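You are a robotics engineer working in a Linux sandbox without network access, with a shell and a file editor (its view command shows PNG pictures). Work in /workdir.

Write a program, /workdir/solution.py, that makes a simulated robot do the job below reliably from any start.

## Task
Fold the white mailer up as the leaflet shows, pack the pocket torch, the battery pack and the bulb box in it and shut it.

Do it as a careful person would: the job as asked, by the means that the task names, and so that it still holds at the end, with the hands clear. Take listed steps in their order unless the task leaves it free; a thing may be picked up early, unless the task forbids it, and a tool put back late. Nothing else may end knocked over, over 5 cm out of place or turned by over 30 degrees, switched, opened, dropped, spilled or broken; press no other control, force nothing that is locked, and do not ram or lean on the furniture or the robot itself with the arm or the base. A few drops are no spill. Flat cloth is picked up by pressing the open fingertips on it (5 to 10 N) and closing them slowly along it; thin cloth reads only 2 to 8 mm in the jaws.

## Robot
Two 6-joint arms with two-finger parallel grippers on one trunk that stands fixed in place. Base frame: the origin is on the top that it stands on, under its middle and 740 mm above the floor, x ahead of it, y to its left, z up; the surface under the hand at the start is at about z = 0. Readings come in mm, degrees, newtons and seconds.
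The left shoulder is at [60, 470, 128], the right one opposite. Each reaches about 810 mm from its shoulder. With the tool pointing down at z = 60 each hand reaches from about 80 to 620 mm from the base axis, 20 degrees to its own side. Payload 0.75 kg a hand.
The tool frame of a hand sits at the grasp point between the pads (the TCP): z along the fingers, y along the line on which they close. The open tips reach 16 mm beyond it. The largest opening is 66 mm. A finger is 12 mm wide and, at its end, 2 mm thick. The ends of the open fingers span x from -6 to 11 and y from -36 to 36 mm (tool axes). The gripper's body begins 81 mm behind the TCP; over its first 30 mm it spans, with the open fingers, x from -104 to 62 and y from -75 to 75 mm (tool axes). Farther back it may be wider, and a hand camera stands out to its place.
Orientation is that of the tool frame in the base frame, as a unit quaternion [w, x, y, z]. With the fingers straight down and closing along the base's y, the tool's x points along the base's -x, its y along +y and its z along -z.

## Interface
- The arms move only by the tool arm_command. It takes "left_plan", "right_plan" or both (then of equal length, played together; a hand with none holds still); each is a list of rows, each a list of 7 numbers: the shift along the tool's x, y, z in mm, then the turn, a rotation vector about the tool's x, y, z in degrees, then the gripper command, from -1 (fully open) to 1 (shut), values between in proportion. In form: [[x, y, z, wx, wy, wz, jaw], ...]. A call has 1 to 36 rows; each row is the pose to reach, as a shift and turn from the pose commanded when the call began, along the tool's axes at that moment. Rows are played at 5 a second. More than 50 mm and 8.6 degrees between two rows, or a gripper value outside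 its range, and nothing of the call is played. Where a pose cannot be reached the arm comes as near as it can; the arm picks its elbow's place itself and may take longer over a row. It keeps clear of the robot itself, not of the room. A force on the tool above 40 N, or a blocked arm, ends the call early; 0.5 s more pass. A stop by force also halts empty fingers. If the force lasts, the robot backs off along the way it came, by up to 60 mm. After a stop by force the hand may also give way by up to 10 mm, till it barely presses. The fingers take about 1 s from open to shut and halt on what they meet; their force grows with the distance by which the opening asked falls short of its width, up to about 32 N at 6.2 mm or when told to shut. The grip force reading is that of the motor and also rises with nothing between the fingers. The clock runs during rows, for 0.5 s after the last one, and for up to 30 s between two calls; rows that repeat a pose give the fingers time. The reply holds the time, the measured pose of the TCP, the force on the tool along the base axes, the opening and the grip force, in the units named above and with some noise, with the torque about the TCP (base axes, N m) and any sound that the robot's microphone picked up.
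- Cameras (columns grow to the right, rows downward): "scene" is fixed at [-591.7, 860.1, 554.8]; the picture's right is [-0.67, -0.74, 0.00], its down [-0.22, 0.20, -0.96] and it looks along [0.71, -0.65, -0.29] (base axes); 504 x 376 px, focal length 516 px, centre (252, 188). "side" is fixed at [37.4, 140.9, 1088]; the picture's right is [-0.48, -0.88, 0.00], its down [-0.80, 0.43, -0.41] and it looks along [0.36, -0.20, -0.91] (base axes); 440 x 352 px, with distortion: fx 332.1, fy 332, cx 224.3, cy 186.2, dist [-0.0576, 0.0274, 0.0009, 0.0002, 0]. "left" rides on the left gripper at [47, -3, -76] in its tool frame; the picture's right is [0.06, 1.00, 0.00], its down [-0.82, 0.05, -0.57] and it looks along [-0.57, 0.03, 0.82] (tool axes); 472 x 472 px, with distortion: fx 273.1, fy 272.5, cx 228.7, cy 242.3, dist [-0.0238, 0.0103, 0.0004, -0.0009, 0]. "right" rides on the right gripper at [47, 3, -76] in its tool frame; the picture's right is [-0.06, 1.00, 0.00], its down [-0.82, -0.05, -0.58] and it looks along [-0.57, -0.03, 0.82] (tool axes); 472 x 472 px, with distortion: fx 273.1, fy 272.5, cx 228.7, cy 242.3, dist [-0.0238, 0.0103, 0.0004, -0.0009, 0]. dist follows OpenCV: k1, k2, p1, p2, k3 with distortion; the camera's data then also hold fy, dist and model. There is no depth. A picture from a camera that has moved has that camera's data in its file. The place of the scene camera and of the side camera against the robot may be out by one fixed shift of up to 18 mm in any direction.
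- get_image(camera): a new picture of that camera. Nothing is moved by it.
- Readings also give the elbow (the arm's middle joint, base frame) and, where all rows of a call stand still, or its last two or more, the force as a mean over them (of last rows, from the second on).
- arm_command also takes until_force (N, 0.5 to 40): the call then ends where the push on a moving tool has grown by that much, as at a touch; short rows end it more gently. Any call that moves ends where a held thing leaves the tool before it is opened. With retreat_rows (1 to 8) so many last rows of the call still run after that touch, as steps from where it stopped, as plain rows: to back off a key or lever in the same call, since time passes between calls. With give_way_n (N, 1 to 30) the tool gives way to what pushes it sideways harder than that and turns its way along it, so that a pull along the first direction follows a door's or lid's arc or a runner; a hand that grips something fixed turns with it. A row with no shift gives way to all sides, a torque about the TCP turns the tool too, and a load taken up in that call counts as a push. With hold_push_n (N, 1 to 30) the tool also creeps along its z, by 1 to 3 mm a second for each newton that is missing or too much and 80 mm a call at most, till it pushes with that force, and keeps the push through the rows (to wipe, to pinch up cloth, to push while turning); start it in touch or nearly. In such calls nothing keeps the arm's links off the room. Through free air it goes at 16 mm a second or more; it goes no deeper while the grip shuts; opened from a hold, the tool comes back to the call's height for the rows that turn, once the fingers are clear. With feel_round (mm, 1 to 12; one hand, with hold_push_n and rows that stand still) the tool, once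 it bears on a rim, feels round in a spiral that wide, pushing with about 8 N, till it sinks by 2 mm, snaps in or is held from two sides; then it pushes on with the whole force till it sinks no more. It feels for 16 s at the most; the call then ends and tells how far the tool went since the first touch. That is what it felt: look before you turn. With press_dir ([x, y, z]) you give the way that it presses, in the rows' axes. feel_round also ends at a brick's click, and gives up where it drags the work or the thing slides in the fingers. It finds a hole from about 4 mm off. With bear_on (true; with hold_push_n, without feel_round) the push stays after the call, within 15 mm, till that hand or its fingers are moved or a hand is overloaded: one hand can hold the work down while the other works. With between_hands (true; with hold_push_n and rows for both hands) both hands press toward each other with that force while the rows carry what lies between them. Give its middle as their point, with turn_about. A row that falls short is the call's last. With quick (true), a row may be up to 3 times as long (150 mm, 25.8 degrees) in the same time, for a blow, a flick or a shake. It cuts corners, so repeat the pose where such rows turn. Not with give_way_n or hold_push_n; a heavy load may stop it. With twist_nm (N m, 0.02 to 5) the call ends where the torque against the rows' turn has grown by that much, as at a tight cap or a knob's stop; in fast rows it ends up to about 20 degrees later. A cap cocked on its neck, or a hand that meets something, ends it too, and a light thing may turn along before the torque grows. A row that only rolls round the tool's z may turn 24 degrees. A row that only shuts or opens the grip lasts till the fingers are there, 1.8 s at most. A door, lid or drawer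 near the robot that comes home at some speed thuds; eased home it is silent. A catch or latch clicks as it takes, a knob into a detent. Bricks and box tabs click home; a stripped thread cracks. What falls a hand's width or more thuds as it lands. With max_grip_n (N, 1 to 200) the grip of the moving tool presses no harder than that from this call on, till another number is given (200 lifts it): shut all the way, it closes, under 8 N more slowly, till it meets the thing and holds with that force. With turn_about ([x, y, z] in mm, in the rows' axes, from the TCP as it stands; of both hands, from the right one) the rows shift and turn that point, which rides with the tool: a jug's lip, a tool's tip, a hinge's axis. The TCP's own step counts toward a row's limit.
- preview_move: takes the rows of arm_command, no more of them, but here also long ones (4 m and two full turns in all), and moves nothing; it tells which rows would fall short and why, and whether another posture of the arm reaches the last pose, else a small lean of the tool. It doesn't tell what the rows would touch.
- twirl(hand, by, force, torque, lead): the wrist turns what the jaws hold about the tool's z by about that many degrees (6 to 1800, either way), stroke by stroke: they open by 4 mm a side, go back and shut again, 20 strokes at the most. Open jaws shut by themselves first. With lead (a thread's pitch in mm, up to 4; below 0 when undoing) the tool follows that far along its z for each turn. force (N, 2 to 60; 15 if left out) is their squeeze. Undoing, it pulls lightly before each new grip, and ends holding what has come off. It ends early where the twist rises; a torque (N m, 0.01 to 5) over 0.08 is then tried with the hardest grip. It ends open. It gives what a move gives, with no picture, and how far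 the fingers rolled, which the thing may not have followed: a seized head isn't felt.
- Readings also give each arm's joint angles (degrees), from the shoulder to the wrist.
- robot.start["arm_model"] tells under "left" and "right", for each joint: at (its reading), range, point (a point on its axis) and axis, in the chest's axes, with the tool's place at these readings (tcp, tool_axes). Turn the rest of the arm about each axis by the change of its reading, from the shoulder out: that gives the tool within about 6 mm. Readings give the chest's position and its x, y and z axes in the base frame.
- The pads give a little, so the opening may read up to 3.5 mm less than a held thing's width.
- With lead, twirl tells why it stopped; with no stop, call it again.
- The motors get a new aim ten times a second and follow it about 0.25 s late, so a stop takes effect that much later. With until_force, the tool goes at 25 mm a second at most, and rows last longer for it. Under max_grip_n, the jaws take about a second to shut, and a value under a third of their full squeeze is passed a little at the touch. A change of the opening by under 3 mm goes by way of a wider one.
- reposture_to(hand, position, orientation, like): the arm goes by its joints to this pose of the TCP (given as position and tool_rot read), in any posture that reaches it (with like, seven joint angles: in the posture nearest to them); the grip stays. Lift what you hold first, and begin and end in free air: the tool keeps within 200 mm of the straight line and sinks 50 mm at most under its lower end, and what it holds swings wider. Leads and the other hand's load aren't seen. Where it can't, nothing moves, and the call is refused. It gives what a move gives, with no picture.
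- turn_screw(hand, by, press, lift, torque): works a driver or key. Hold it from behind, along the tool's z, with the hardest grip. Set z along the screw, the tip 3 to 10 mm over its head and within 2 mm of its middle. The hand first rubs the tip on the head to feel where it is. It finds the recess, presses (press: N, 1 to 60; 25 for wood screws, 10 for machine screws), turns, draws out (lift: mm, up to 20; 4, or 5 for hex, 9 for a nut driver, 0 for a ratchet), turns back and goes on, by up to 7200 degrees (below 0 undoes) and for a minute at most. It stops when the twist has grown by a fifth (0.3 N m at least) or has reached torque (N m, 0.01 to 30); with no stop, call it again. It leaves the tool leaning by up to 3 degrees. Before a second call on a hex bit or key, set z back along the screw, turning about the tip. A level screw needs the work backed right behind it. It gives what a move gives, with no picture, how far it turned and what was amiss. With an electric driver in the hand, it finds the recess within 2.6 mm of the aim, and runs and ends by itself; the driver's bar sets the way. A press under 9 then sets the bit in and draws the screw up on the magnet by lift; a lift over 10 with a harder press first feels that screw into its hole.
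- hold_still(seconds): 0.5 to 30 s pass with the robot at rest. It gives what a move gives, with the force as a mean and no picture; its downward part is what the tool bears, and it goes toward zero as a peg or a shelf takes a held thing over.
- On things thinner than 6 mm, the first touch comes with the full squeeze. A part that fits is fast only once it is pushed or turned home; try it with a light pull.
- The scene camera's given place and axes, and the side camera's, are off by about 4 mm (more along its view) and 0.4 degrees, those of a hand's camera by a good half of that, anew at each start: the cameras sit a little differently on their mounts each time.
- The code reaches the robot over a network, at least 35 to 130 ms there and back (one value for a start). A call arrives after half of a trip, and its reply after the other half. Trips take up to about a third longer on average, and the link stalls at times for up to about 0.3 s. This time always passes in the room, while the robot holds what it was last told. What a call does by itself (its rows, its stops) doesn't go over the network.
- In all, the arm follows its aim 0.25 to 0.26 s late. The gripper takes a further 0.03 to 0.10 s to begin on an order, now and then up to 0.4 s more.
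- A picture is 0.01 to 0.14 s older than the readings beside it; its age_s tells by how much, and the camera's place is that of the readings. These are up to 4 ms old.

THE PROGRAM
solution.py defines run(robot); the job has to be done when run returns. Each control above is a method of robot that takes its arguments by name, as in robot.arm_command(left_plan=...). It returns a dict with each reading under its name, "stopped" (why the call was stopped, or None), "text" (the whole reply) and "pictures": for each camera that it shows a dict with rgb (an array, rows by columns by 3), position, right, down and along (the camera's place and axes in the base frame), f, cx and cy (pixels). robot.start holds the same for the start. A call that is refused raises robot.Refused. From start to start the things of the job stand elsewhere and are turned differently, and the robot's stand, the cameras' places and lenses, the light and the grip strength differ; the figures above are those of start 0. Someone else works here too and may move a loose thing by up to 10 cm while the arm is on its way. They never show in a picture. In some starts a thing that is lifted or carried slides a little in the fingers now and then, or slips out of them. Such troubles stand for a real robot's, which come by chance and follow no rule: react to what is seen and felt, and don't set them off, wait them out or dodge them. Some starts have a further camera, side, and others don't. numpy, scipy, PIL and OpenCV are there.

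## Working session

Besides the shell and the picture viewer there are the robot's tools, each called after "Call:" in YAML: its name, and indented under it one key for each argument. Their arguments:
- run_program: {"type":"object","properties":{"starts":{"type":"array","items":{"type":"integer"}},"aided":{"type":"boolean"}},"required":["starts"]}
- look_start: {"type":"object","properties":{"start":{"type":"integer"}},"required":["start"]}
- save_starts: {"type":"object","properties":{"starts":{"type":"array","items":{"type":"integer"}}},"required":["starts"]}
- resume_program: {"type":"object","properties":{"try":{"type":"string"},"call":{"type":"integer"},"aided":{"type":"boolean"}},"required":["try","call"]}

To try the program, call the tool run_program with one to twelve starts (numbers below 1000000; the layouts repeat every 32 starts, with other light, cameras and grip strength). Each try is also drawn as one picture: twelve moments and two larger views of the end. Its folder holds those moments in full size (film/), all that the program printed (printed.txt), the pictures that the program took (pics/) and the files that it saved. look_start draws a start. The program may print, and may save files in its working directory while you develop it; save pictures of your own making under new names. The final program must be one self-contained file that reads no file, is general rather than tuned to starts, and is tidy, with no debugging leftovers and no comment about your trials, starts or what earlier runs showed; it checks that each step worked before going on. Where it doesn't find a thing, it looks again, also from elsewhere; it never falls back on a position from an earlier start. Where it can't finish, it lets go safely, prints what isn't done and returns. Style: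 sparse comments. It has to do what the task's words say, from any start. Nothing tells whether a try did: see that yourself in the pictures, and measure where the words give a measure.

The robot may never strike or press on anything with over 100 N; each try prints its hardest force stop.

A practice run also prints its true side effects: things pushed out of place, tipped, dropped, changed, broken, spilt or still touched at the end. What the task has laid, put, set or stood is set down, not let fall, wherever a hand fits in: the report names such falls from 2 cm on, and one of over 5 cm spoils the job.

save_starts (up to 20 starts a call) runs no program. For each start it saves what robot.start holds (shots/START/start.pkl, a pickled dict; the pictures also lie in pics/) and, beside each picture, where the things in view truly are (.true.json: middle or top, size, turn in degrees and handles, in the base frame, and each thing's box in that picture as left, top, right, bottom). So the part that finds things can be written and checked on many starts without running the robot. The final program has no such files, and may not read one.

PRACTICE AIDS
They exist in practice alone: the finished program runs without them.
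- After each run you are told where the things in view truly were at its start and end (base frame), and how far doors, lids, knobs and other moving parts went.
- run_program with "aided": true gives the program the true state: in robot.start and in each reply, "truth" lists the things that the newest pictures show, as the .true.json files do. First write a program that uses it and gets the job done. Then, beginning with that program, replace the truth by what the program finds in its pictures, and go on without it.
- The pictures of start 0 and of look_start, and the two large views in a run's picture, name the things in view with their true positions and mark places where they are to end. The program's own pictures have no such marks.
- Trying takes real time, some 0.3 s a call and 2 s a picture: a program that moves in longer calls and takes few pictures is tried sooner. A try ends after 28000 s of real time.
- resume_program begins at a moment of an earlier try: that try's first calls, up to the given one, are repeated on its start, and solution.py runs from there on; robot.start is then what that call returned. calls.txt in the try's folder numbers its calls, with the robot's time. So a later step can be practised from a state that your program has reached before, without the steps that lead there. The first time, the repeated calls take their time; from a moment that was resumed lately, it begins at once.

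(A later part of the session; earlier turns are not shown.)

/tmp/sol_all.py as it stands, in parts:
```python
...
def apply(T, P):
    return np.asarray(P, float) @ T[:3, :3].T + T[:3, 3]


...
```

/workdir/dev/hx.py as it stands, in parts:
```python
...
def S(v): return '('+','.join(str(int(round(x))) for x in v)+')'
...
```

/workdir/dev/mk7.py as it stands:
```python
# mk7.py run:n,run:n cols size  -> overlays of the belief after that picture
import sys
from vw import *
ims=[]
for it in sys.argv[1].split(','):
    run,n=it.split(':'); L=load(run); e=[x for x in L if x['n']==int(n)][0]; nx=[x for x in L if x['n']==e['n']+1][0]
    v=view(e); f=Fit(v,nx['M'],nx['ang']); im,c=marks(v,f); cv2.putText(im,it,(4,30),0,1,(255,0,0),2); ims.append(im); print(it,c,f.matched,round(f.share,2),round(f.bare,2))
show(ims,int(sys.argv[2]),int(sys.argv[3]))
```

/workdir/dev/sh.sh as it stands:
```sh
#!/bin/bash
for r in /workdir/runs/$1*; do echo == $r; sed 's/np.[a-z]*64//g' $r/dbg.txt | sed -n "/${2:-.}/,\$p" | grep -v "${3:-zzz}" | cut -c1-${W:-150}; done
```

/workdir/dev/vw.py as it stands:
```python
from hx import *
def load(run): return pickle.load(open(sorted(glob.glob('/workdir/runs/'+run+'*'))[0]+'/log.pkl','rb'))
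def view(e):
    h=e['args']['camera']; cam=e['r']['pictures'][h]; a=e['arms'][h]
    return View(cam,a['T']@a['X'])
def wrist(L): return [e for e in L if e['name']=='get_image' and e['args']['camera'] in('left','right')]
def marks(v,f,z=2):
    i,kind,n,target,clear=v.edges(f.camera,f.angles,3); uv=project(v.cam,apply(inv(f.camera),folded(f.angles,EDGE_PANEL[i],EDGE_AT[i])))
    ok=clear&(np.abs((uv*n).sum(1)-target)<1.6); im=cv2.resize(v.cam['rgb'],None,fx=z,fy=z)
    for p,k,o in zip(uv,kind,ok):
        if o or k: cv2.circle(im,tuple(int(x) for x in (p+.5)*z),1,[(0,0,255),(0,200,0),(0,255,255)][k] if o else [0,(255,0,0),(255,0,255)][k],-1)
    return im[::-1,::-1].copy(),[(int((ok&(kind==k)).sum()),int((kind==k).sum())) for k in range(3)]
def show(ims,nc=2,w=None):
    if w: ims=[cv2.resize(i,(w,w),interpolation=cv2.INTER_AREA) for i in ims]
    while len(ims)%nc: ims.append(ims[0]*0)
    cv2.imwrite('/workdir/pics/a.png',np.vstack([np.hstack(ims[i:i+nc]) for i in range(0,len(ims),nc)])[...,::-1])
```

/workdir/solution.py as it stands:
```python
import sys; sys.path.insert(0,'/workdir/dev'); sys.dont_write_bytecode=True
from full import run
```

```bash
cd /workdir/dev; head -22 ../runs/059_start177/dbg.txt | cut -c1-150; grep -h 'cal ' ../runs/05[789]*/dbg.txt | cut -c1-120; grep -h prised ../runs/059_start177/dbg.txt | cut -c1-100| tail -20; python3 mk7.py 059_start177:152,059_start177:225,059_start177:147 3 520
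```

```text
  0 STEP finding the things: clock 0
  3 view found 0.57: M(-23,-11,-2)
  6 view 362 0.85: M(-35,-22,3)
  8 view 326 0.92: M(-35,-22,3)
 10 view 519 0.94: M(-35,-22,3)
 12 view 570 0.85: M(-35,-22,3)
 14 view 354 0.85: M(-35,-22,3)
 17 view 506 0.93: M(-35,-22,3)
 19 view 448 0.91: M(-35,-22,3)
 21 view 312 0.71: M(-35,-22,3)
 23 view 304 0.90: M(-35,-22,3)
 23 cal 22 9 [-0.   0.1 -0.4 -0.6  2.3 -0.3] [ 3.3  0.5 -0.1 -6.1 -1.5 -2.8]: M(0,-3,-1)
 30 view leaflet [[525, -360], [505, -285], [495, -210], [495, -135], [490, -60], [485, 15], [495, 90], [590, 165]]: M(0,-3,-1)
 30 item pocket torch: (269,20) err(6,-4,-1)
 30 item battery pack: (376,-393) err(1,-4,0)
 30 item bulb box: (376,-489) err(-5,2,-3)
 30 STEP laying the blank ready: M(0,-3,-1) r(-98,-131,296) e(-1,0,1) F(4,-3,2) clock 39
 32 look 454 0.90 0.00 0.05 : M(2,-5,-2)
 37 item pocket torch: (271,26) err(0,-5,-1)
 42 gripped 15.7: M(2,-5,-2) l(310,10,3) e(0,2,0) F(0,0,2)
 48 down 15.7: M(2,-5,-2) l(474,-145,4) e(-1,-1,0) F(-1,-1,3) poc(473,-149,9,-30,1) bat(-86,-170,8,-124,0) bul(-180,-186,8,-20,0)
 51 item pocket torch: (450,160) err(0,-5,-2)
 25 cal 15 10 [-0.2  0.4 -0.5  0.2  1.5  1.5] [ 1.3  0.7 -0.3 -4.   0.6  4.2]: M(3,-1,0)
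 23 cal 14 9 [-0.6  0.  -0.2  1.8  0.4 -3. ] [ 1.1 -0.3  0.5 -0.9 -1.7 -1.6]: M(-1,1,0)
 26 cal 19 10 [ 2.3  0.7 -0.4 -4.1 -2.8  4.3] [ 0.3  0.2 -0.6 -1.6  0.3 -1.2]: M(2,0,1)
 24 cal 15 10 [-1.5 -0.2  0.6  2.3 -0.6  0.9] [-0.3 -0.  -0.   2.2 -2.8 -0.8]: M(7,1,0)
 24 cal 20 10 [ 1.1  0.6 -0.1 -2.1 -1.   1.4] [-0.8  0.1  0.1  1.7  1.4  1.8]: M(2,2,1)
 22 cal 13 9 [-1.2  0.1 -0.2  2.2  1.5 -0.3] [ 1.8  0.6 -0.3 -4.5 -0.5 -0. ]: M(0,2,-2)
 24 cal 18 10 [-0.2  0.3  0.2 -3.   2.3  0.3] [-1.3 -0.4  0.5  5.1 -1.   0.7]: M(6,-1,-1)
 25 cal 18 10 [ 0.4  0.1 -0.3  1.3 -1.3  1.1] [ 0.5  0.1  0.1 -1.6  0.7 -1.2]: M(-1,-2,0)
 25 cal 14 10 [ 1.9  0.2  0.  -3.6 -0.7  0.3] [-0.6  0.  -0.1  1.2  2.   3.3]: M(-2,-6,0)
 24 cal 9 10 [-0.1  0.1 -0.2  2.1 -1.2  1.1] [-1.1 -0.1  0.1  0.8  1.9  2.3]: M(-3,2,1)
 25 cal 10 10 [-0.3 -0.3  0.   1.9  0.2  1.8] [ 0.4 -0.1  0.3 -0.7  0.5  1.5]: M(-2,2,0)
 24 cal 12 10 [ 0.4  0.2 -0.3 -0.5 -1.4 -3.9] [-1.3 -0.2  0.5  2.3 -1.1  4. ]: M(-3,-2,0)
 25 cal 26 10 [-1.8  0.5  0.1  1.   2.1  3.8] [ 1.6 -0.   0.1 -1.9 -3.4  0. ]: M(-2,-6,0)
 24 cal 10 10 [-0.2  0.1 -0.3 -0.1 -0.1 -1.2] [-0.6 -0.1 -0.2  1.4 -0.5  1. ]: M(-3,-3,0)
 25 cal 13 10 [ 0.1  0.1 -0.2  0.1 -1.  -4.9] [-1.4 -0.   0.1  3.3 -0.2 -2.4]: M(3,-1,0)
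 24 cal 11 10 [-1.  -0.5  0.5  2.2  0.1  2.7] [-0.1  0.   0.1 -0.3 -0.2 -1.8]: M(1,-1,0)
 23 cal 22 9 [-0.   0.1 -0.4 -0.6  2.3 -0.3] [ 3.3  0.5 -0.1 -6.1 -1.5 -2.8]: M(0,-3,-1)
 25 cal 20 10 [-0.8  0.1 -0.2  1.6  0.1  2.8] [ 1.2  0.1  0.  -2.  -2.3 -1.6]: M(-1,2,0)
 25 cal 16 10 [-0.7 -0.5  0.4  1.7 -0.3  4. ] [ 1.3 -0.2 -0.2 -1.7 -1.7  2.3]: M(-1,-1,-1)
 24 cal 11 10 [-0.5 -0.3 -0.2  2.5 -0.8  0.7] [-0.7  0.  -0.2  0.7  0.7 -3.8]: M(-2,-2,0)
241 prised 45.3: M(2,5,-1) l(-1,235,17) e(-1,-2,-4) F(-1,3,3)
251 prised 45.4: M(2,4,-1) l(-1,235,18) e(-1,-2,-4) F(-2,6,4)
263 prised 45.1: M(2,1,-1) l(0,237,18) e(0,0,-4) F(-1,6,2)
275 prised 44.1: M(0,3,-1) l(0,237,17) e(1,0,-4) F(-1,7,3)
296 prised 44.7: M(2,4,-1) l(-1,235,18) e(-2,-2,-5) F(-1,6,2)
308 prised 45.3: M(3,0,-1) l(2,237,17) e(2,0,-5) F(-2,8,3)
319 prised 44.7: M(2,4,-1) l(-1,235,18) e(-1,-1,-5) F(-1,1,4)
329 prised 44.7: M(0,4,-1) l(0,236,18) e(0,0,-5) F(-2,7,3)
339 prised 45.1: M(4,1,-1) l(0,236,18) e(0,-1,-5) F(-2,7,3)
358 prised 45.1: M(2,4,-2) l(-1,235,18) e(-1,-1,-4) F(-2,6,4)
368 prised 44.7: M(2,4,-1) l(0,235,17) e(0,-1,-5) F(-2,6,5)
378 prised 45.1: M(2,5,-1) l(-1,235,17) e(-1,-1,-5) F(-2,6,4)
388 prised 45.3: M(1,1,-1) l(0,236,17) e(0,-1,-4) F(-2,6,4)
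400 prised 44.7: M(1,2,-1) l(-1,238,17) e(-1,1,-4) F(-3,9,4)
420 prised 44.5: M(0,0,-1) l(-1,236,17) e(-1,-1,-5) F(-2,7,4)
432 prised 45.2: M(3,2,0) l(-1,236,17) e(-1,-1,-4) F(-2,7,4)
442 prised 44.4: M(4,2,0) l(-1,236,17) e(-1,-1,-5) F(-2,8,4)
454 prised 45.2: M(1,0,-1) l(0,236,18) e(0,0,-4) F(-3,9,3)
466 prised 44.3: M(3,0,-1) l(1,236,17) e(1,-1,-4) F(-2,9,4)
484 prised 44.7: M(3,-1,0) l(0,235,17) e(0,-1,-5) F(-3,9,5)
059_start177:152 [(116, 116), (91, 95), (0, 1)] 206 0.96 0.0
059_start177:225 [(69, 69), (69, 69), (0, 0)] 138 1.0 0.0
059_start177:147 [(403, 403), (267, 326), (0, 21)] 670 0.82 0.0
```

View /workdir/pics/a.png

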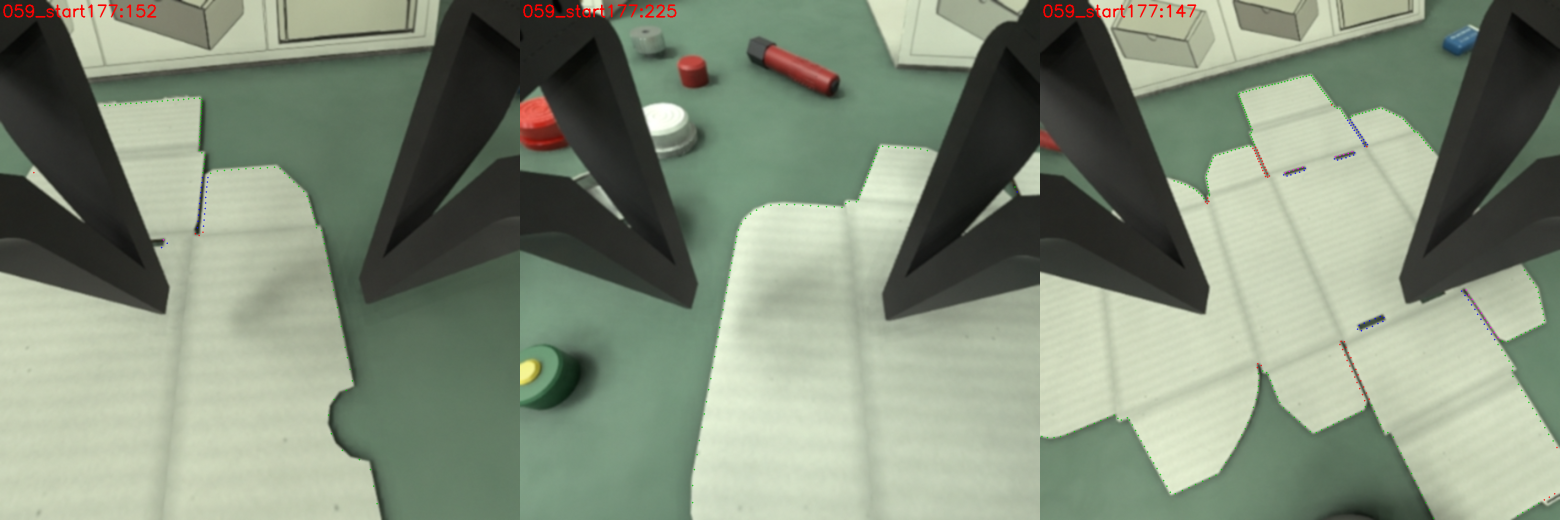

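```bash
cd /workdir/dev; for r in ../runs/05[5789]*; do echo -n "${r##*/}: "; grep -h 'prised\|STEP the .* wall' $r/dbg.txt | awk '/STEP/{printf " |"} /prised/{sub(":","",$3); printf " %d",$3}' | cut -c1-100; echo; done | grep .; cat > tp.py <<'E'
from vw import *
import sys
for it in sys.argv[1:]:
    run,n=it.split(':'); L=load(run); n=int(n)
    for e in L:
        if n-3<=e['n']<=n and 'left_position' in e['r']:
            h='left' if e['arms']['left']['T'][2,3]<e['arms']['right']['T'][2,3] else 'right'
            a=e['arms'][h]; I=inv(e['M']); T=I@a['T']; w=a['width']
            print(it[-7:],e['n'],h[0],'tips',*[np.round(apply(T,[4,s*w/2,16]),1) for s in (1,-1)],'w',w,'F',S(I[:3,:3]@e['r'][h+'_ft_force']),'grip',e['r'][h+'_gripper_force'],'tq',e['r'][h+'_torque'])
E
grep -h prised ../runs/059_start171/dbg.txt ../runs/059_start179/dbg.txt | cut -c1-60
```

```text
055_start72:  | 45 59 | 44 45 | 60 | 60
055_start73:  | 59 | 44 53 | 62 | 62
055_start76:  | 44 44 58 | 45 | 60 | 61
055_start79:  | 58 | 44 54 | 61 | 59 60
057_start104:  | 59 | 45 53 | 61 | 61
057_start105:  | 44 56 | 44 45 | 61 | 61
057_start114:  | 44 45 44 59 | 44 44 45 44 53 | 62 | | | |
057_start116:  | 58 | 44 44 45 53 | 61 | 60
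057_start117:  | 60 | 44 | 61 | 59
057_start127:  | 59 | 44 | 62 | 61
058_start131:  | 60 | 45 | 61 | 59
058_start132:  | 59 | 44 | 61 | 61
058_start133:  | 60 | 45 44 | 60 | 61
058_start134:  | 44 45 44 59 | 45 44 | 61 | 59
058_start135:  | 58 | 44 | 61 | 61
058_start138:  | 56 | 44 44 44 | 61 | 61
059_start171:  | 59 | 45 44 45 44 54 | 62 | 58
059_start173:  | 45 58 | 45 | 62 | 61
059_start174:  | 59 | 44 53 | 61 | 62
059_start176:  | 59 | 44 45 44 53 | 60 | 61
059_start177:  | 44 44 44 59 | 45 45 45 45 44 | 44 45 44 44 45 | 45 44 45 45 44 | 44 45 44 45 44 | 44
059_start179:  | 59 | 44 45 53 | 61 | 59
059_start182:  | 58 | 45 | 61 | 62
059_start183:  | 58 | 56 | 61 | 61
139 prised 59.6: front=40 M(-4,-2,-1) r(41,-77,22) e(1,1,2) 
178 prised 45.2: M(-3,2,-1) l(0,235,18) e(0,-2,-4) F(-1,5,4)
190 prised 44.6: M(-2,0,-1) l(-1,236,18) e(-1,0,-4) F(-1,6,4
202 prised 45.2: M(-2,0,-1) l(0,235,19) e(0,-1,-4) F(-1,6,3)
212 prised 44.6: M(-3,-2,-1) l(0,237,18) e(0,0,-4) F(-1,7,3)
222 prised 54.0: tuck=40 M(-2,-5,-1) l(0,236,21) e(0,-1,-1) 
358 prised 62.3: i-=34 r-=3 M(-3,6,0) r(-183,-15,21) e(0,0,3
406 prised 58.7: i+=32 r+=4 M(-5,0,-1) l(184,-14,21) e(1,1,3
102 prised 59.6: front=40 M(-4,2,0) r(40,-76,22) e(0,2,2) F(
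142 prised 44.3: tuck=2 M(-5,5,-1) l(0,236,18) e(0,-1,-3) F(
154 prised 45.0: M(-4,1,0) l(0,234,18) e(0,-3,-3) F(-1,5,5)
166 prised 53.8: tuck=43 M(-4,0,-1) l(0,238,21) e(0,1,0) F(-
299 prised 61.9: fe-=88 i-=34 r-=3 M(0,7,0) r(-184,-14,21) e
347 prised 59.5: i+=32 r+=4 M(-1,3,0) l(184,-16,22) e(1,-1,3
```

```bash
cd /workdir/dev; python3 tp.py 059_start177:156 059_start177:190 059_start177:229 059_start177:241 059_start177:251 059_start171:139 059_start171:178 059_start171:190 059_start171:222 059_start179:142 059_start179:166 059_start179:299 | cut -c1-150
```

```text
177:156 153 r tips [ 38.6 -55.2   2.3] [  39.  -121.    -0.6] w 65.8 F (0,1,6) grip 0.1 tq [-0.2, 0.04, -0.02]
177:156 154 r tips [ 38.6 -55.2   2.2] [  39.  -120.9   -0.7] w 65.8 F (-1,1,13) grip 0.0 tq [-0.5, 0.07, 0.11]
177:156 155 r tips [ 39.3 -55.8   2.5] [  39.4 -114.3    4.9] w 58.6 F (-5,-6,8) grip 4.8 tq [0.39, 0.06, 0.04]
177:156 156 r tips [ 39.7 -59.1   3.2] [ 39.7 -94.1  30.2] w 44.2 F (-3,-5,3) grip 0.0 tq [0.13, 0.02, 0.05]
177:190 187 r tips [ 40.  -54.8   1.9] [  40.1 -120.6   -0.6] w 65.8 F (0,0,4) grip 0.1 tq [0.0, 0.04, -0.03]
177:190 188 r tips [ 40.1 -54.8   1.8] [  40.2 -120.2   -0.9] w 65.4 F (1,-1,12) grip 0.1 tq [0.12, 0.06, -0.03]
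177:190 189 r tips [ 40.5 -55.2   2.1] [  40.4 -115.1    4.7] w 60.0 F (-3,-5,6) grip 7.4 tq [0.37, 0.04, 0.06]
177:190 190 r tips [ 40.7 -53.3   2.8] [  40.4 -100.9   39.2] w 59.9 F (-3,-6,11) grip 7.9 tq [0.36, 0.07, 0.18]
177:229 226 l tips [  0.7 278.4   1.7] [  0.9 212.4   3.9] w 66.1 F (1,0,4) grip 0.1 tq [0.06, 0.06, -0.05]
177:229 227 l tips [  0.5 278.2   0.8] [  0.7 212.8   3. ] w 65.4 F (1,4,10) grip 0.1 tq [-0.35, -0.01, -0.04]
177:229 228 l tips [  0.6 273.9   6.3] [  0.9 212.6   3. ] w 61.4 F (-1,6,6) grip 4.8 tq [-0.34, 0.05, -0.16]
177:229 229 l tips [ -0.4 252.2  31.6] [ -0.2 216.    3.8] w 45.6 F (0,5,4) grip 0.1 tq [-0.19, 0.06, -0.05]
177:241 238 l tips [ -0.2 278.1   0.8] [ -0.5 212.6   3.6] w 65.6 F (1,0,2) grip 0.1 tq [0.03, 0.08, 0.03]
177:241 239 l tips [ -0.2 278.1   0.3] [ -0.5 212.5   3.1] w 65.6 F (1,-2,13) grip 0.1 tq [0.55, 0.12, 0.1]
177:241 240 l tips [  0.1 273.7   5.9] [  0.1 212.    3.3] w 61.7 F (-2,4,4) grip 4.1 tq [-0.27, 0.02, 0.05]
177:241 241 l tips [ -0.6 252.7  31. ] [ -0.8 216.5   3.8] w 45.3 F (-1,3,4) grip 0.1 tq [-0.17, 0.06, -0.06]
177:251 248 l tips [ -0.3 278.7   2.6] [ -0.5 212.8   4.4] w 66.0 F (0,-1,2) grip 0.1 tq [0.07, -0.02, 0.07]
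177:251 249 l tips [ -0.3 279.    1.2] [ -0.5 213.    3. ] w 66.0 F (0,3,8) grip 0.0 tq [-0.25, -0.07, 0.1]
177:251 250 l tips [  0.2 272.9   6.5] [  0.  212.3   3. ] w 60.7 F (-1,5,5) grip 5.6 tq [-0.26, 0.02, 0.02]
177:251 251 l tips [ -0.8 252.3  31.9] [ -1.  216.7   3.8] w 45.4 F (-1,6,3) grip 0.1 tq [-0.13, 0.01, -0.01]
171:139 136 r tips [ 40.4 -52.9   3.4] [  40.5 -118.8    0.3] w 65.9 F (1,1,8) grip 0.2 tq [-0.35, 0.02, -0.01]
171:139 137 r tips [ 40.6 -52.9   3.5] [  40.6 -118.9    0.3] w 66.1 F (0,1,13) grip 0.0 tq [-0.37, -0.07, -0.13]
171:139 138 r tips [ 41.  -54.2   3.3] [  40.8 -113.8    5.7] w 59.7 F (-4,-6,8) grip 7.2 tq [0.44, -0.05, -0.06]
171:139 139 r tips [ 40.9 -52.7   4.4] [  40.7 -100.3   40.3] w 59.6 F (-3,-6,12) grip 7.4 tq [0.43, 0.03, 0.05]
171:178 175 l tips [ -0.4 276.9   0.9] [ -0.6 211.1   3.2] w 65.9 F (0,0,3) grip 0.2 tq [0.03, 0.07, -0.02]
171:178 176 l tips [ -0.9 277.1   0.1] [ -1.1 211.2   2.3] w 65.9 F (2,0,6) grip 0.1 tq [-0.19, -0.07, 0.04]
171:178 177 l tips [ -0.1 273.5   6.2] [ -0.2 212.    2.5] w 61.6 F (-2,4,6) grip 3.5 tq [-0.26, 0.01, -0.01]
171:178 178 l tips [ -0.3 252.5  32. ] [ -0.1 216.7   4.4] w 45.2 F (-1,4,4) grip 0.1 tq [-0.19, 0.03, 0.02]
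171:190 187 l tips [ -0.8 280.1   0.8] [ -1.2 214.1   2.8] w 66.0 F (-1,2,2) grip 0.0 tq [0.03, -0.01, 0.06]
171:190 188 l tips [ -0.6 279.5  -0.2] [ -1.2 213.6   2.2] w 65.9 F (0,0,8) grip 0.0 tq [-0.35, 0.01, 0.12]
171:190 189 l tips [ -0.5 272.2   5.5] [ -0.4 216.3   2.5] w 56.0 F (-2,6,5) grip 4.9 tq [-0.21, 0.06, -0.02]
171:190 190 l tips [ -0.5 253.9  32.1] [ -0.5 218.7   4.7] w 44.6 F (0,7,4) grip 0.0 tq [-0.09, 0.08, -0.03]
171:222 219 l tips [ -1.8 277.9   1.6] [ -1.6 212.    4.8] w 66.0 F (0,-1,2) grip 0.1 tq [0.08, 0.06, 0.06]
171:222 220 l tips [ -2.4 278.9  -0.2] [ -2.7 213.3   2.8] w 65.6 F (-1,2,8) grip 0.1 tq [0.19, -0.01, 0.07]
171:222 221 l tips [ -1.2 270.7   4.7] [ -1.2 215.    2.5] w 55.8 F (-2,5,3) grip 3.9 tq [-0.24, 0.08, -0.03]
171:222 222 l tips [ -0.3 257.6  36.9] [ -0.3 214.6   4.3] w 54.0 F (-2,9,7) grip 5.5 tq [-0.24, 0.14, -0.08]
179:142 139 l tips [  0.1 279.3   0.4] [  0.4 213.3   3.1] w 66.1 F (0,-2,4) grip 0.1 tq [0.08, 0.01, -0.07]
179:142 140 l tips [  0.1 279.3   0.3] [  0.4 213.3   3. ] w 66.0 F (-1,1,10) grip 0.2 tq [0.05, 0.03, 0.05]
179:142 141 l tips [  0.7 273.5   5.9] [  0.9 214.1   3.1] w 59.5 F (-2,6,6) grip 4.9 tq [-0.29, 0.05, 0.09]
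179:142 142 l tips [ -0.2 253.4  31.6] [  0.  218.3   4.5] w 44.3 F (0,6,5) grip 0.1 tq [-0.05, 0.06, -0.06]
179:166 163 l tips [ -0.8 278.4   1.3] [ -1.2 213.1   3.3] w 65.4 F (0,-2,4) grip 0.0 tq [0.06, 0.05, 0.01]
179:166 164 l tips [ -0.9 278.7   0.9] [ -1.4 213.2   2.8] w 65.5 F (-1,0,8) grip 0.1 tq [-0.27, -0.03, 0.02]
179:166 165 l tips [ -0.8 273.3   6.5] [ -0.9 215.4   2.9] w 58.0 F (-2,6,8) grip 5.7 tq [-0.25, 0.12, -0.1]
179:166 166 l tips [ -0.5 258.7  37.9] [ -0.4 216.6   4.4] w 53.8 F (-1,7,9) grip 3.9 tq [-0.13, 0.11, 0.0]
179:299 296 r tips [-157.8  -13.9    3. ] [-223.3  -14.3    0.4] w 65.6 F (-2,0,9) grip 0.0 tq [0.14, 0.09, 0.06]
179:299 297 r tips [-157.9  -13.9    2.9] [-223.   -14.3    0.2] w 65.2 F (-3,0,14) grip 0.2 tq [0.44, 0.06, -0.03]
179:299 298 r tips [-157.6  -14.     2.8] [-220.7  -14.2    5.9] w 63.1 F (-6,7,13) grip 7.5 tq [0.54, -0.03, 0.14]
179:299 299 r tips [-157.8  -13.9    3.3] [-209.2  -13.7   37.8] w 61.9 F (-8,6,15) grip 3.8 tq [0.63, -0.01, 0.1]
```

```bash
cd /workdir/dev; W=125 sh sh.sh 059_start176 'STEP the lid' 'zzz' | head -72;  for s in 171 179 182 183; do W=125 sh sh.sh 059_start$s 'STEP the lid' 'work\|shut [1-5] \|shut 1[34]\|STEP'; done
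```

```text
== /workdir/runs/059_start176
683 STEP the lid: M(2,0,0) t1 r(-46,-24,276) e(-2,-3,2) F(1,-1,0) clock 1129
689 look 333 0.80 0.01 0.01 lid~-3 tuck~58: M(3,1,0)
689 work [  0 -90  30] cost 5: M(3,1,0)
694 look 98 0.87 0.00 0.00 : M(1,1,0)
697 lid over: i+=98 lid=52 r-=83 tuck=66 M(1,0,-1) r(2,-46,122) e(1,-1,7) F(-4,3,1)
699 lid left: back=91 lid=29 tuck=57 M(0,3,-1) r(1,0,202) e(1,2,-2) F(0,-1,-4)
702 look 242 0.78 0.00 0.03 lid~28 tuck~58: M(2,2,0)
702 STEP shutting: M(2,2,0) r(-119,9,234) e(0,0,1) F(1,0,-2) clock 1163
704 look 240 0.78 0.00 0.04 lid~29: M(2,1,0)
704 work [ 20  45 180] cost 6: M(2,1,0)
709 look 73 0.68 0.00 0.13 : M(1,0,0)
710 propped: M(1,0,0) l(0,60,33) e(0,0,1) F(5,2,2)
712 look 228 0.76 0.00 0.04 lid~28 tuck~58: M(2,1,0)
712 work [  0 -90  30] cost 1: M(2,1,0)
716 look 107 0.92 0.00 0.02 : M(1,1,0)
717 shut 1 w33.0: M(1,1,0) r(1,-14,158) e(1,2,0) F(2,-1,3)
718 shut 2 w41.6: lid=34 tuck=67 M(1,4,-1) r(0,-12,144) e(0,-3,1) F(7,-5,2)
719 shut 3 w43.2: tuck=80 M(1,4,-1) r(0,-11,135) e(-1,-8,3) F(6,-7,3)
720 shut 4 w41.7: lid=41 tuck=84 M(1,4,-1) r(-1,-7,132) e(-2,-12,6) F(6,-7,2)
721 shut 5 w40.3: tuck=91 M(0,5,-1) t1 r(-2,-5,130) e(-3,-17,10) F(5,-8,5)
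722 shut 6 w40.4: lid=52 tuck=93 M(0,6,-1) r(-2,-15,117) e(-4,-19,9) F(-6,-1,3)
724 shut 7 w40.3: lid=62 M(0,6,-1) r(-2,-24,104) e(-5,-20,6) F(-6,0,2)
725 shut 8 w42.6: lid=70 tuck=88 M(0,7,-1) r(-2,-26,93) e(-5,-19,5) F(-5,0,2)
726 shut 9 w42.6: lid=74 tuck=85 M(0,8,-1) r(-2,-29,87) e(-6,-20,6) F(-8,1,3)
728 shut 10 w42.6: lid=76 tuck=81 M(0,8,-1) r(-1,-32,83) e(-6,-22,8) F(-6,1,3)
729 shut 11 w62.6: lid=74 tuck=69 M(0,7,-1) r(4,-30,77) e(0,-2,0) F(8,-7,1)
730 shut 12 w62.7: lid=76 tuck=57 M(0,5,-1) r(4,-34,76) e(3,4,1) F(7,-6,2)
731 shut 13 w62.7: lid=81 M(0,1,-1) r(4,-40,73) e(5,6,3) F(8,-3,2)
732 shut 14 w62.4: lid=85 tuck=51 M(0,-1,-1) r(3,-43,67) e(6,7,7) F(-7,7,4)
733 shut 15 w62.6: tuck=49 M(0,-1,-1) r(3,-43,64) e(7,6,10) F(-8,8,6)
735 above 7.1: tuck=45 M(0,-1,-1) r(3,-44,64) e(7,5,9) F(0,1,12)
740 shut done: lid=75 tuck=52 M(-1,-1,-1) l(333,-21,171) e(0,-1,1) F(0,0,-4)
744 look 145 0.59 0.00 0.21 lid~53: lid=53 tuck=54 M(1,1,0)
745 TROUBLE the lid does not stay shut: M(1,1,0) r(-115,-14,131) e(2,0,-2) F(2,-1,0)
749 STEP shutting: M(1,1,0) r(-121,-13,183) e(1,2,-3) F(1,0,-4) clock 1229
751 look 231 0.86 0.00 0.03 lid~52 tuck~55: M(3,1,0)
751 work [20 45  0] cost 5: M(3,1,0)
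757 look 82 0.71 0.01 0.23 : M(1,0,0)
758 propped: M(1,0,0) l(0,60,32) e(1,0,0) F(5,3,2)
760 look 193 0.77 0.00 0.03 lid~52 tuck~55: M(2,0,0)
760 work [ 0 90 45] cost 1: M(2,0,0)
765 look 153 0.79 0.00 0.01 : M(2,-1,0)
766 shut 1 w31.0: M(2,-1,0) r(0,-50,128) e(0,-1,4) F(0,-2,3)
767 shut 2 w41.4: lid=58 tuck=58 M(2,-1,-1) r(0,-32,121) e(0,-1,1) F(6,-5,-1)
768 shut 3 w42.4: lid=66 M(2,-1,-1) r(0,-27,113) e(0,-4,1) F(6,-6,-1)
769 shut 4 w41.2: M(0,1,-1) r(-2,-24,111) e(-2,-10,4) F(5,-6,1)
770 shut 5 w40.3: lid=70 M(0,2,-1) t1 r(-3,-24,108) e(-4,-17,5) F(5,-9,1)
771 shut 6 w40.3: M(0,2,-1) t1 r(-2,-24,108) e(-5,-22,7) F(4,-9,2)
773 shut 7 w39.5: M(0,1,-1) r(5,-4,103) e(1,-1,3) F(-6,4,1)
774 shut 8 w42.2: lid=78 M(0,1,-1) r(2,-15,93) e(2,0,4) F(-6,3,1)
775 shut 9 w42.2: lid=84 tuck=55 M(0,1,-1) r(0,-20,86) e(2,-1,5) F(-4,5,2)
777 shut 10 w41.9: tuck=46 M(0,1,-1) r(3,-22,86) e(4,0,12) F(-6,4,7)
778 shut 11 w61.7: lid=80 tuck=56 M(0,1,-1) r(-1,-40,73) e(3,1,2) F(6,-5,0)
779 shut 12 w61.7: M(0,1,-1) r(-1,-43,75) e(2,0,3) F(6,-4,-1)
780 shut 13 w61.7: lid=84 M(0,1,-1) r(0,-45,73) e(2,0,5) F(2,-2,3)
781 shut 14 w61.8: tuck=51 M(0,1,-1) r(3,-44,69) e(4,1,11) F(-5,4,4)
782 shut 15 w61.9: lid=85 tuck=49 M(0,1,-1) r(4,-45,67) e(6,0,14) F(-3,4,6)
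784 above 8.1: tuck=40 M(0,1,-1) r(4,-45,65) e(6,0,13) F(0,1,11)
790 shut done: lid=74 tuck=54 M(0,1,-1) l(340,-8,171) e(2,1,1) F(-1,0,-3)
794 look 147 0.64 0.01 0.13 lid~53: lid=53 M(3,1,0)
795 TROUBLE the lid does not stay shut: M(3,1,0) r(-90,-13,158) e(1,0,1) F(0,0,1)
799 STEP shutting: M(3,1,0) r(-143,-22,173) e(0,-1,2) F(4,-4,-2) clock 1302
801 look 268 0.90 0.00 0.02 lid~53 tuck~56: M(3,1,0)
801 work [ 20  45 180] cost 1: M(3,1,0)
806 look 85 0.70 0.00 0.13 : M(2,0,0)
807 propped: M(2,0,0) l(0,60,32) e(0,0,0) F(6,2,1)
809 look 162 0.79 0.00 0.04 lid~52 tuck~55: M(2,0,0)
809 work [ 0 90 30] cost -0: M(2,0,0)
813 look 155 0.85 0.00 0.01 : M(2,-1,0)
814 shut 1 w31.7: M(2,-1,0) r(0,-52,124) e(0,-1,1) F(0,-2,2)
815 shut 2 w42.0: lid=57 tuck=60 M(1,1,-1) r(-1,-34,118) e(-1,-3,-1) F(4,-4,-1)
== /workdir/runs/059_start171
667 look 333 0.74 0.01 0.01 lid~-3 tuck~58: M(-2,2,-1)
672 look 103 0.87 0.00 0.00 : M(-4,0,0)
675 lid over: lid=45 tuck=74 M(-4,7,-2) r(-2,-51,121) e(-3,-5,7) F(-6,4,1)
677 lid left: back=91 lid=23 tuck=57 M(-4,19,-1) r(0,-2,203) e(0,0,-1) F(-1,0,-5)
680 look 271 0.79 0.00 0.06 lid~25 tuck~57: M(-3,4,0)
682 look 255 0.72 0.00 0.00 lid~26: M(-2,4,0)
687 look 68 0.56 0.00 0.19 : i+=97 M(1,2,-1)
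688 propped: M(1,2,-1) l(0,59,31) e(0,-1,-1) F(6,0,2)
690 look 233 0.86 0.02 0.02 lid~24 tuck~56: M(-3,2,0)
693 look 108 0.88 0.00 0.06 : M(-4,0,0)
699 shut 6 w39.9: lid=41 tuck=120 M(-4,0,0) r(-1,-10,116) e(-4,-12,9) F(-8,3,2)
701 shut 7 w39.9: lid=48 tuck=122 M(-4,0,0) r(1,-16,104) e(-3,-10,8) F(-7,3,2)
702 shut 8 w42.7: lid=52 M(-3,-1,0) r(2,-17,96) e(-1,-8,11) F(-6,3,4)
703 shut 9 w42.3: lid=59 M(-3,0,0) r(2,-20,88) e(0,-7,13) F(-6,3,5)
705 shut 10 w42.3: lid=66 M(-3,0,0) r(3,-22,80) e(2,-6,13) F(-4,3,5)
706 shut 11 w61.6: lid=74 tuck=101 M(-3,-2,0) r(3,-29,75) e(4,5,6) F(7,-5,3)
707 shut 12 w61.6: lid=77 tuck=100 M(-5,-9,1) r(1,-39,75) e(4,6,6) F(8,-4,2)
710 shut 15 w62.2: M(-6,-15,1) r(0,-46,60) e(3,4,10) F(-8,7,5)
712 above 2.7: M(-6,-15,1) r(0,-46,59) e(3,4,10) F(-2,2,11)
717 shut done: M(-8,-16,1) l(333,-45,169) e(0,0,-1) F(0,0,-3)
721 look 166 0.74 0.00 0.00 lid~85: M(0,4,-1)
== /workdir/runs/059_start179
607 look 327 0.81 0.02 0.01 lid~0 tuck~57: M(1,2,0)
611 look 105 0.86 0.00 0.00 : M(1,0,0)
614 lid over: back=91 lid=49 tuck=70 M(1,-1,-1) r(-2,-52,121) e(-2,-6,6) F(-6,4,1)
616 lid left: lid=27 tuck=56 M(3,15,-3) r(0,-1,202) e(0,1,-3) F(0,0,-4)
619 look 269 0.83 0.00 0.07 lid~28 tuck~57: M(0,1,-1)
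621 look 294 0.88 0.00 0.00 lid~27: M(1,1,-1)
626 look 77 0.67 0.00 0.13 : M(0,3,0)
627 propped: M(0,3,0) l(1,60,33) e(1,0,1) F(6,2,1)
629 look 231 0.74 0.00 0.07 lid~27 tuck~56: M(0,-1,-1)
633 look 113 0.92 0.00 0.06 : M(-1,-1,-1)
639 shut 6 w40.5: lid=47 tuck=112 M(-1,2,-1) r(0,-12,116) e(-3,-16,8) F(-6,1,3)
641 shut 7 w40.5: lid=54 M(-1,2,-1) r(0,-19,105) e(-3,-15,8) F(-5,1,2)
642 shut 8 w41.3: lid=56 tuck=121 w+=94 M(0,2,-1) r(1,-17,93) e(-2,-10,7) F(-7,3,3)
643 shut 9 w40.1: lid=61 tuck=129 M(0,2,-1) r(2,-16,85) e(-1,-5,7) F(-8,5,4)
645 shut 10 w43.1: lid=67 tuck=124 M(0,2,-1) r(2,-19,78) e(1,-3,6) F(-6,6,3)
646 shut 11 w62.7: lid=69 tuck=104 M(0,0,-1) r(4,-30,79) e(4,6,4) F(9,-4,2)
647 shut 12 w62.2: lid=76 tuck=101 M(-2,-8,0) r(1,-41,76) e(3,6,4) F(9,-4,2)
650 shut 15 w62.3: lid=91 tuck=89 M(-2,-11,1) r(0,-47,59) e(3,3,7) F(-7,7,2)
652 above 1.8: M(-2,-11,1) r(0,-47,58) e(3,3,6) F(-2,3,9)
657 shut done: M(-3,-11,1) l(330,-32,170) e(0,0,0) F(0,-1,-3)
661 look 199 0.83 0.00 0.00 lid~88: M(0,2,0)
== /workdir/runs/059_start182
703 look 221 0.84 0.02 0.02 lid~-1 tuck~57: i+=99 M(1,-2,-1)
709 look 108 0.94 0.00 0.02 : M(0,-3,-1)
712 lid over: lid=43 tuck=83 M(-1,-7,0) r(-1,-50,124) e(-1,-4,9) F(-4,3,2)
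714 lid left: lid=22 tuck=57 M(-1,5,-3) r(0,-2,208) e(0,0,3) F(-11,5,-5)
717 look 262 0.80 0.01 0.07 lid~23 tuck~58: M(-1,-1,-1)
719 look 290 0.90 0.00 0.00 lid~23: M(-1,-2,-1)
725 look 73 0.71 0.00 0.09 : back=91 M(-1,1,-1)
726 propped: M(-1,1,-1) l(0,60,31) e(0,0,-1) F(5,1,3)
728 look 217 0.82 0.02 0.04 lid~23 tuck~57: M(0,-1,-1)
731 look 107 0.86 0.00 0.08 : M(-1,-3,-1)
737 shut 6 w40.4: lid=45 tuck=111 M(-1,-1,-1) r(-1,-14,119) e(-4,-16,12) F(-7,0,3)
739 shut 7 w40.1: lid=56 M(-1,-1,-1) r(-1,-22,106) e(-4,-17,10) F(-6,2,3)
740 shut 8 w43.1: lid=61 tuck=112 M(-1,-1,-2) r(-1,-24,94) e(-5,-16,9) F(-6,1,1)
741 shut 9 w43.2: lid=67 M(-1,-1,-2) r(-1,-26,87) e(-5,-16,9) F(-6,2,1)
743 shut 10 w43.2: lid=72 M(-1,0,-2) r(-1,-28,80) e(-5,-16,8) F(-6,2,0)
744 shut 11 w62.0: lid=69 tuck=104 M(-1,-2,-2) r(5,-27,78) e(1,2,3) F(8,-5,1)
745 shut 12 w62.2: M(-2,-10,0) r(4,-36,80) e(3,5,8) F(7,-4,3)
748 shut 15 w62.3: lid=91 tuck=88 M(-4,-14,1) r(1,-44,60) e(5,5,11) F(-6,6,4)
750 above 2.7: M(-4,-14,1) r(1,-45,59) e(5,4,11) F(-3,5,9)
756 shut done: M(-5,-14,1) l(334,-29,172) e(2,0,2) F(0,3,-3)
760 look 198 0.85 0.00 0.00 lid~88: M(-1,0,0)
== /workdir/runs/059_start183
634 look 329 0.75 0.02 0.01 lid~-4 tuck~58: i+=97 M(3,2,0)
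639 look 91 0.81 0.00 0.06 : M(3,4,0)
642 lid over: lid=42 tuck=78 M(5,10,-1) r(-2,-51,121) e(-2,-5,7) F(-6,3,1)
644 lid left: lid=21 tuck=57 M(6,25,0) r(1,0,202) e(1,2,-2) F(0,-1,-3)
647 look 272 0.80 0.00 0.05 lid~21 tuck~58: M(2,4,0)
649 look 280 0.70 0.00 0.01 lid~21: M(1,4,0)
654 look 81 0.68 0.00 0.13 : back=91 M(1,2,0)
655 propped: M(1,2,0) l(-1,60,32) e(-1,0,0) F(5,1,2)
657 look 257 0.73 0.00 0.04 lid~20 tuck~58: M(2,3,0)
662 look 100 0.79 0.00 0.07 : M(2,5,0)
668 shut 6 w40.5: lid=44 tuck=108 M(1,8,-1) r(-1,-11,116) e(-3,-13,7) F(-7,1,2)
670 shut 7 w40.1: lid=54 tuck=110 M(1,8,-1) r(-1,-18,104) e(-4,-14,7) F(-5,1,2)
671 shut 8 w42.9: lid=63 tuck=108 M(1,9,-1) r(-1,-22,92) e(-5,-14,5) F(-2,-2,3)
672 shut 9 w42.9: lid=68 M(1,9,-1) r(-1,-24,84) e(-5,-14,4) F(-8,2,0)
674 shut 10 w42.9: lid=72 M(1,9,-1) r(-1,-25,79) e(-6,-15,4) F(-9,2,1)
675 shut 11 w61.8: tuck=102 M(2,8,-1) r(5,-26,75) e(1,2,-3) F(8,-6,0)
676 shut 12 w62.2: lid=74 M(1,0,2) r(3,-37,78) e(2,4,0) F(9,-4,2)
679 shut 15 w61.8: lid=91 tuck=88 M(-1,-6,2) r(0,-45,59) e(2,3,4) F(-7,6,2)
681 above 1.8: M(-1,-6,2) r(0,-45,58) e(2,2,3) F(-1,2,9)
686 shut done: M(-2,-6,2) l(329,-45,171) e(-1,-1,1) F(-1,0,-3)
690 look 210 0.77 0.00 0.03 lid~85: M(3,5,0)
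```

```bash
cd /workdir; ls; ls src dev; wc -l src/*; cat mk.sh rs.sh
```

```text
bak
dev
mk.sh
pics
rs.sh
runs
shots
solution.py
src
start0
tbl.py
tbl2.py
tbl3.py
dev:
bot0.py
build.py
core.py
dbg.py
dry.sh
ed.py
exp1.py
exp2.py
exp3.py
exp4.py
exp5.py
exp_cal.py
exp_trk.py
fake.py
fk.py
full.py
geo.py
hx.py
lg.py
mk6.py
mk7.py
model.py
ov.py
p58.py
res.json
res.py
sh.sh
sheet.py
sol.py
sum.sh
t1.py
t2.py
t3.py
t4.py
t5.py
t6.py
t7.py
t8.py
t9.py
ta.py
tb.py
tc.py
te.py
tf.py
tg.py
tl.py
tmpl.npy
tmpl.py
tp.py
tr.py
trp.py
ts.py
ts2.py
tsd.py
tsd2.py
tsl.py
tw.py
upto.py
vw.py
wing.py
x1.py
x2.py
x3.py

src:
a_geo.py
b_model.py
c_see.py
d_arm.py
e_look.py
f_hands.py
g_job.py
  160 src/a_geo.py
  111 src/b_model.py
  206 src/c_see.py
  335 src/d_arm.py
  211 src/e_look.py
  240 src/f_hands.py
  414 src/g_job.py
 1677 total
#!/bin/bash
cat > /workdir/solution.py <<EOF
import sys; sys.path.insert(0,'/workdir/dev'); sys.dont_write_bytecode=True
from $1 import run
EOF
#!/bin/bash
# rs.sh run call [last step]
echo "{\"run\":\"$1\",\"call\":$2,\"last\":${3:-99}}" > /workdir/dev/res.json; /workdir/mk.sh res
```

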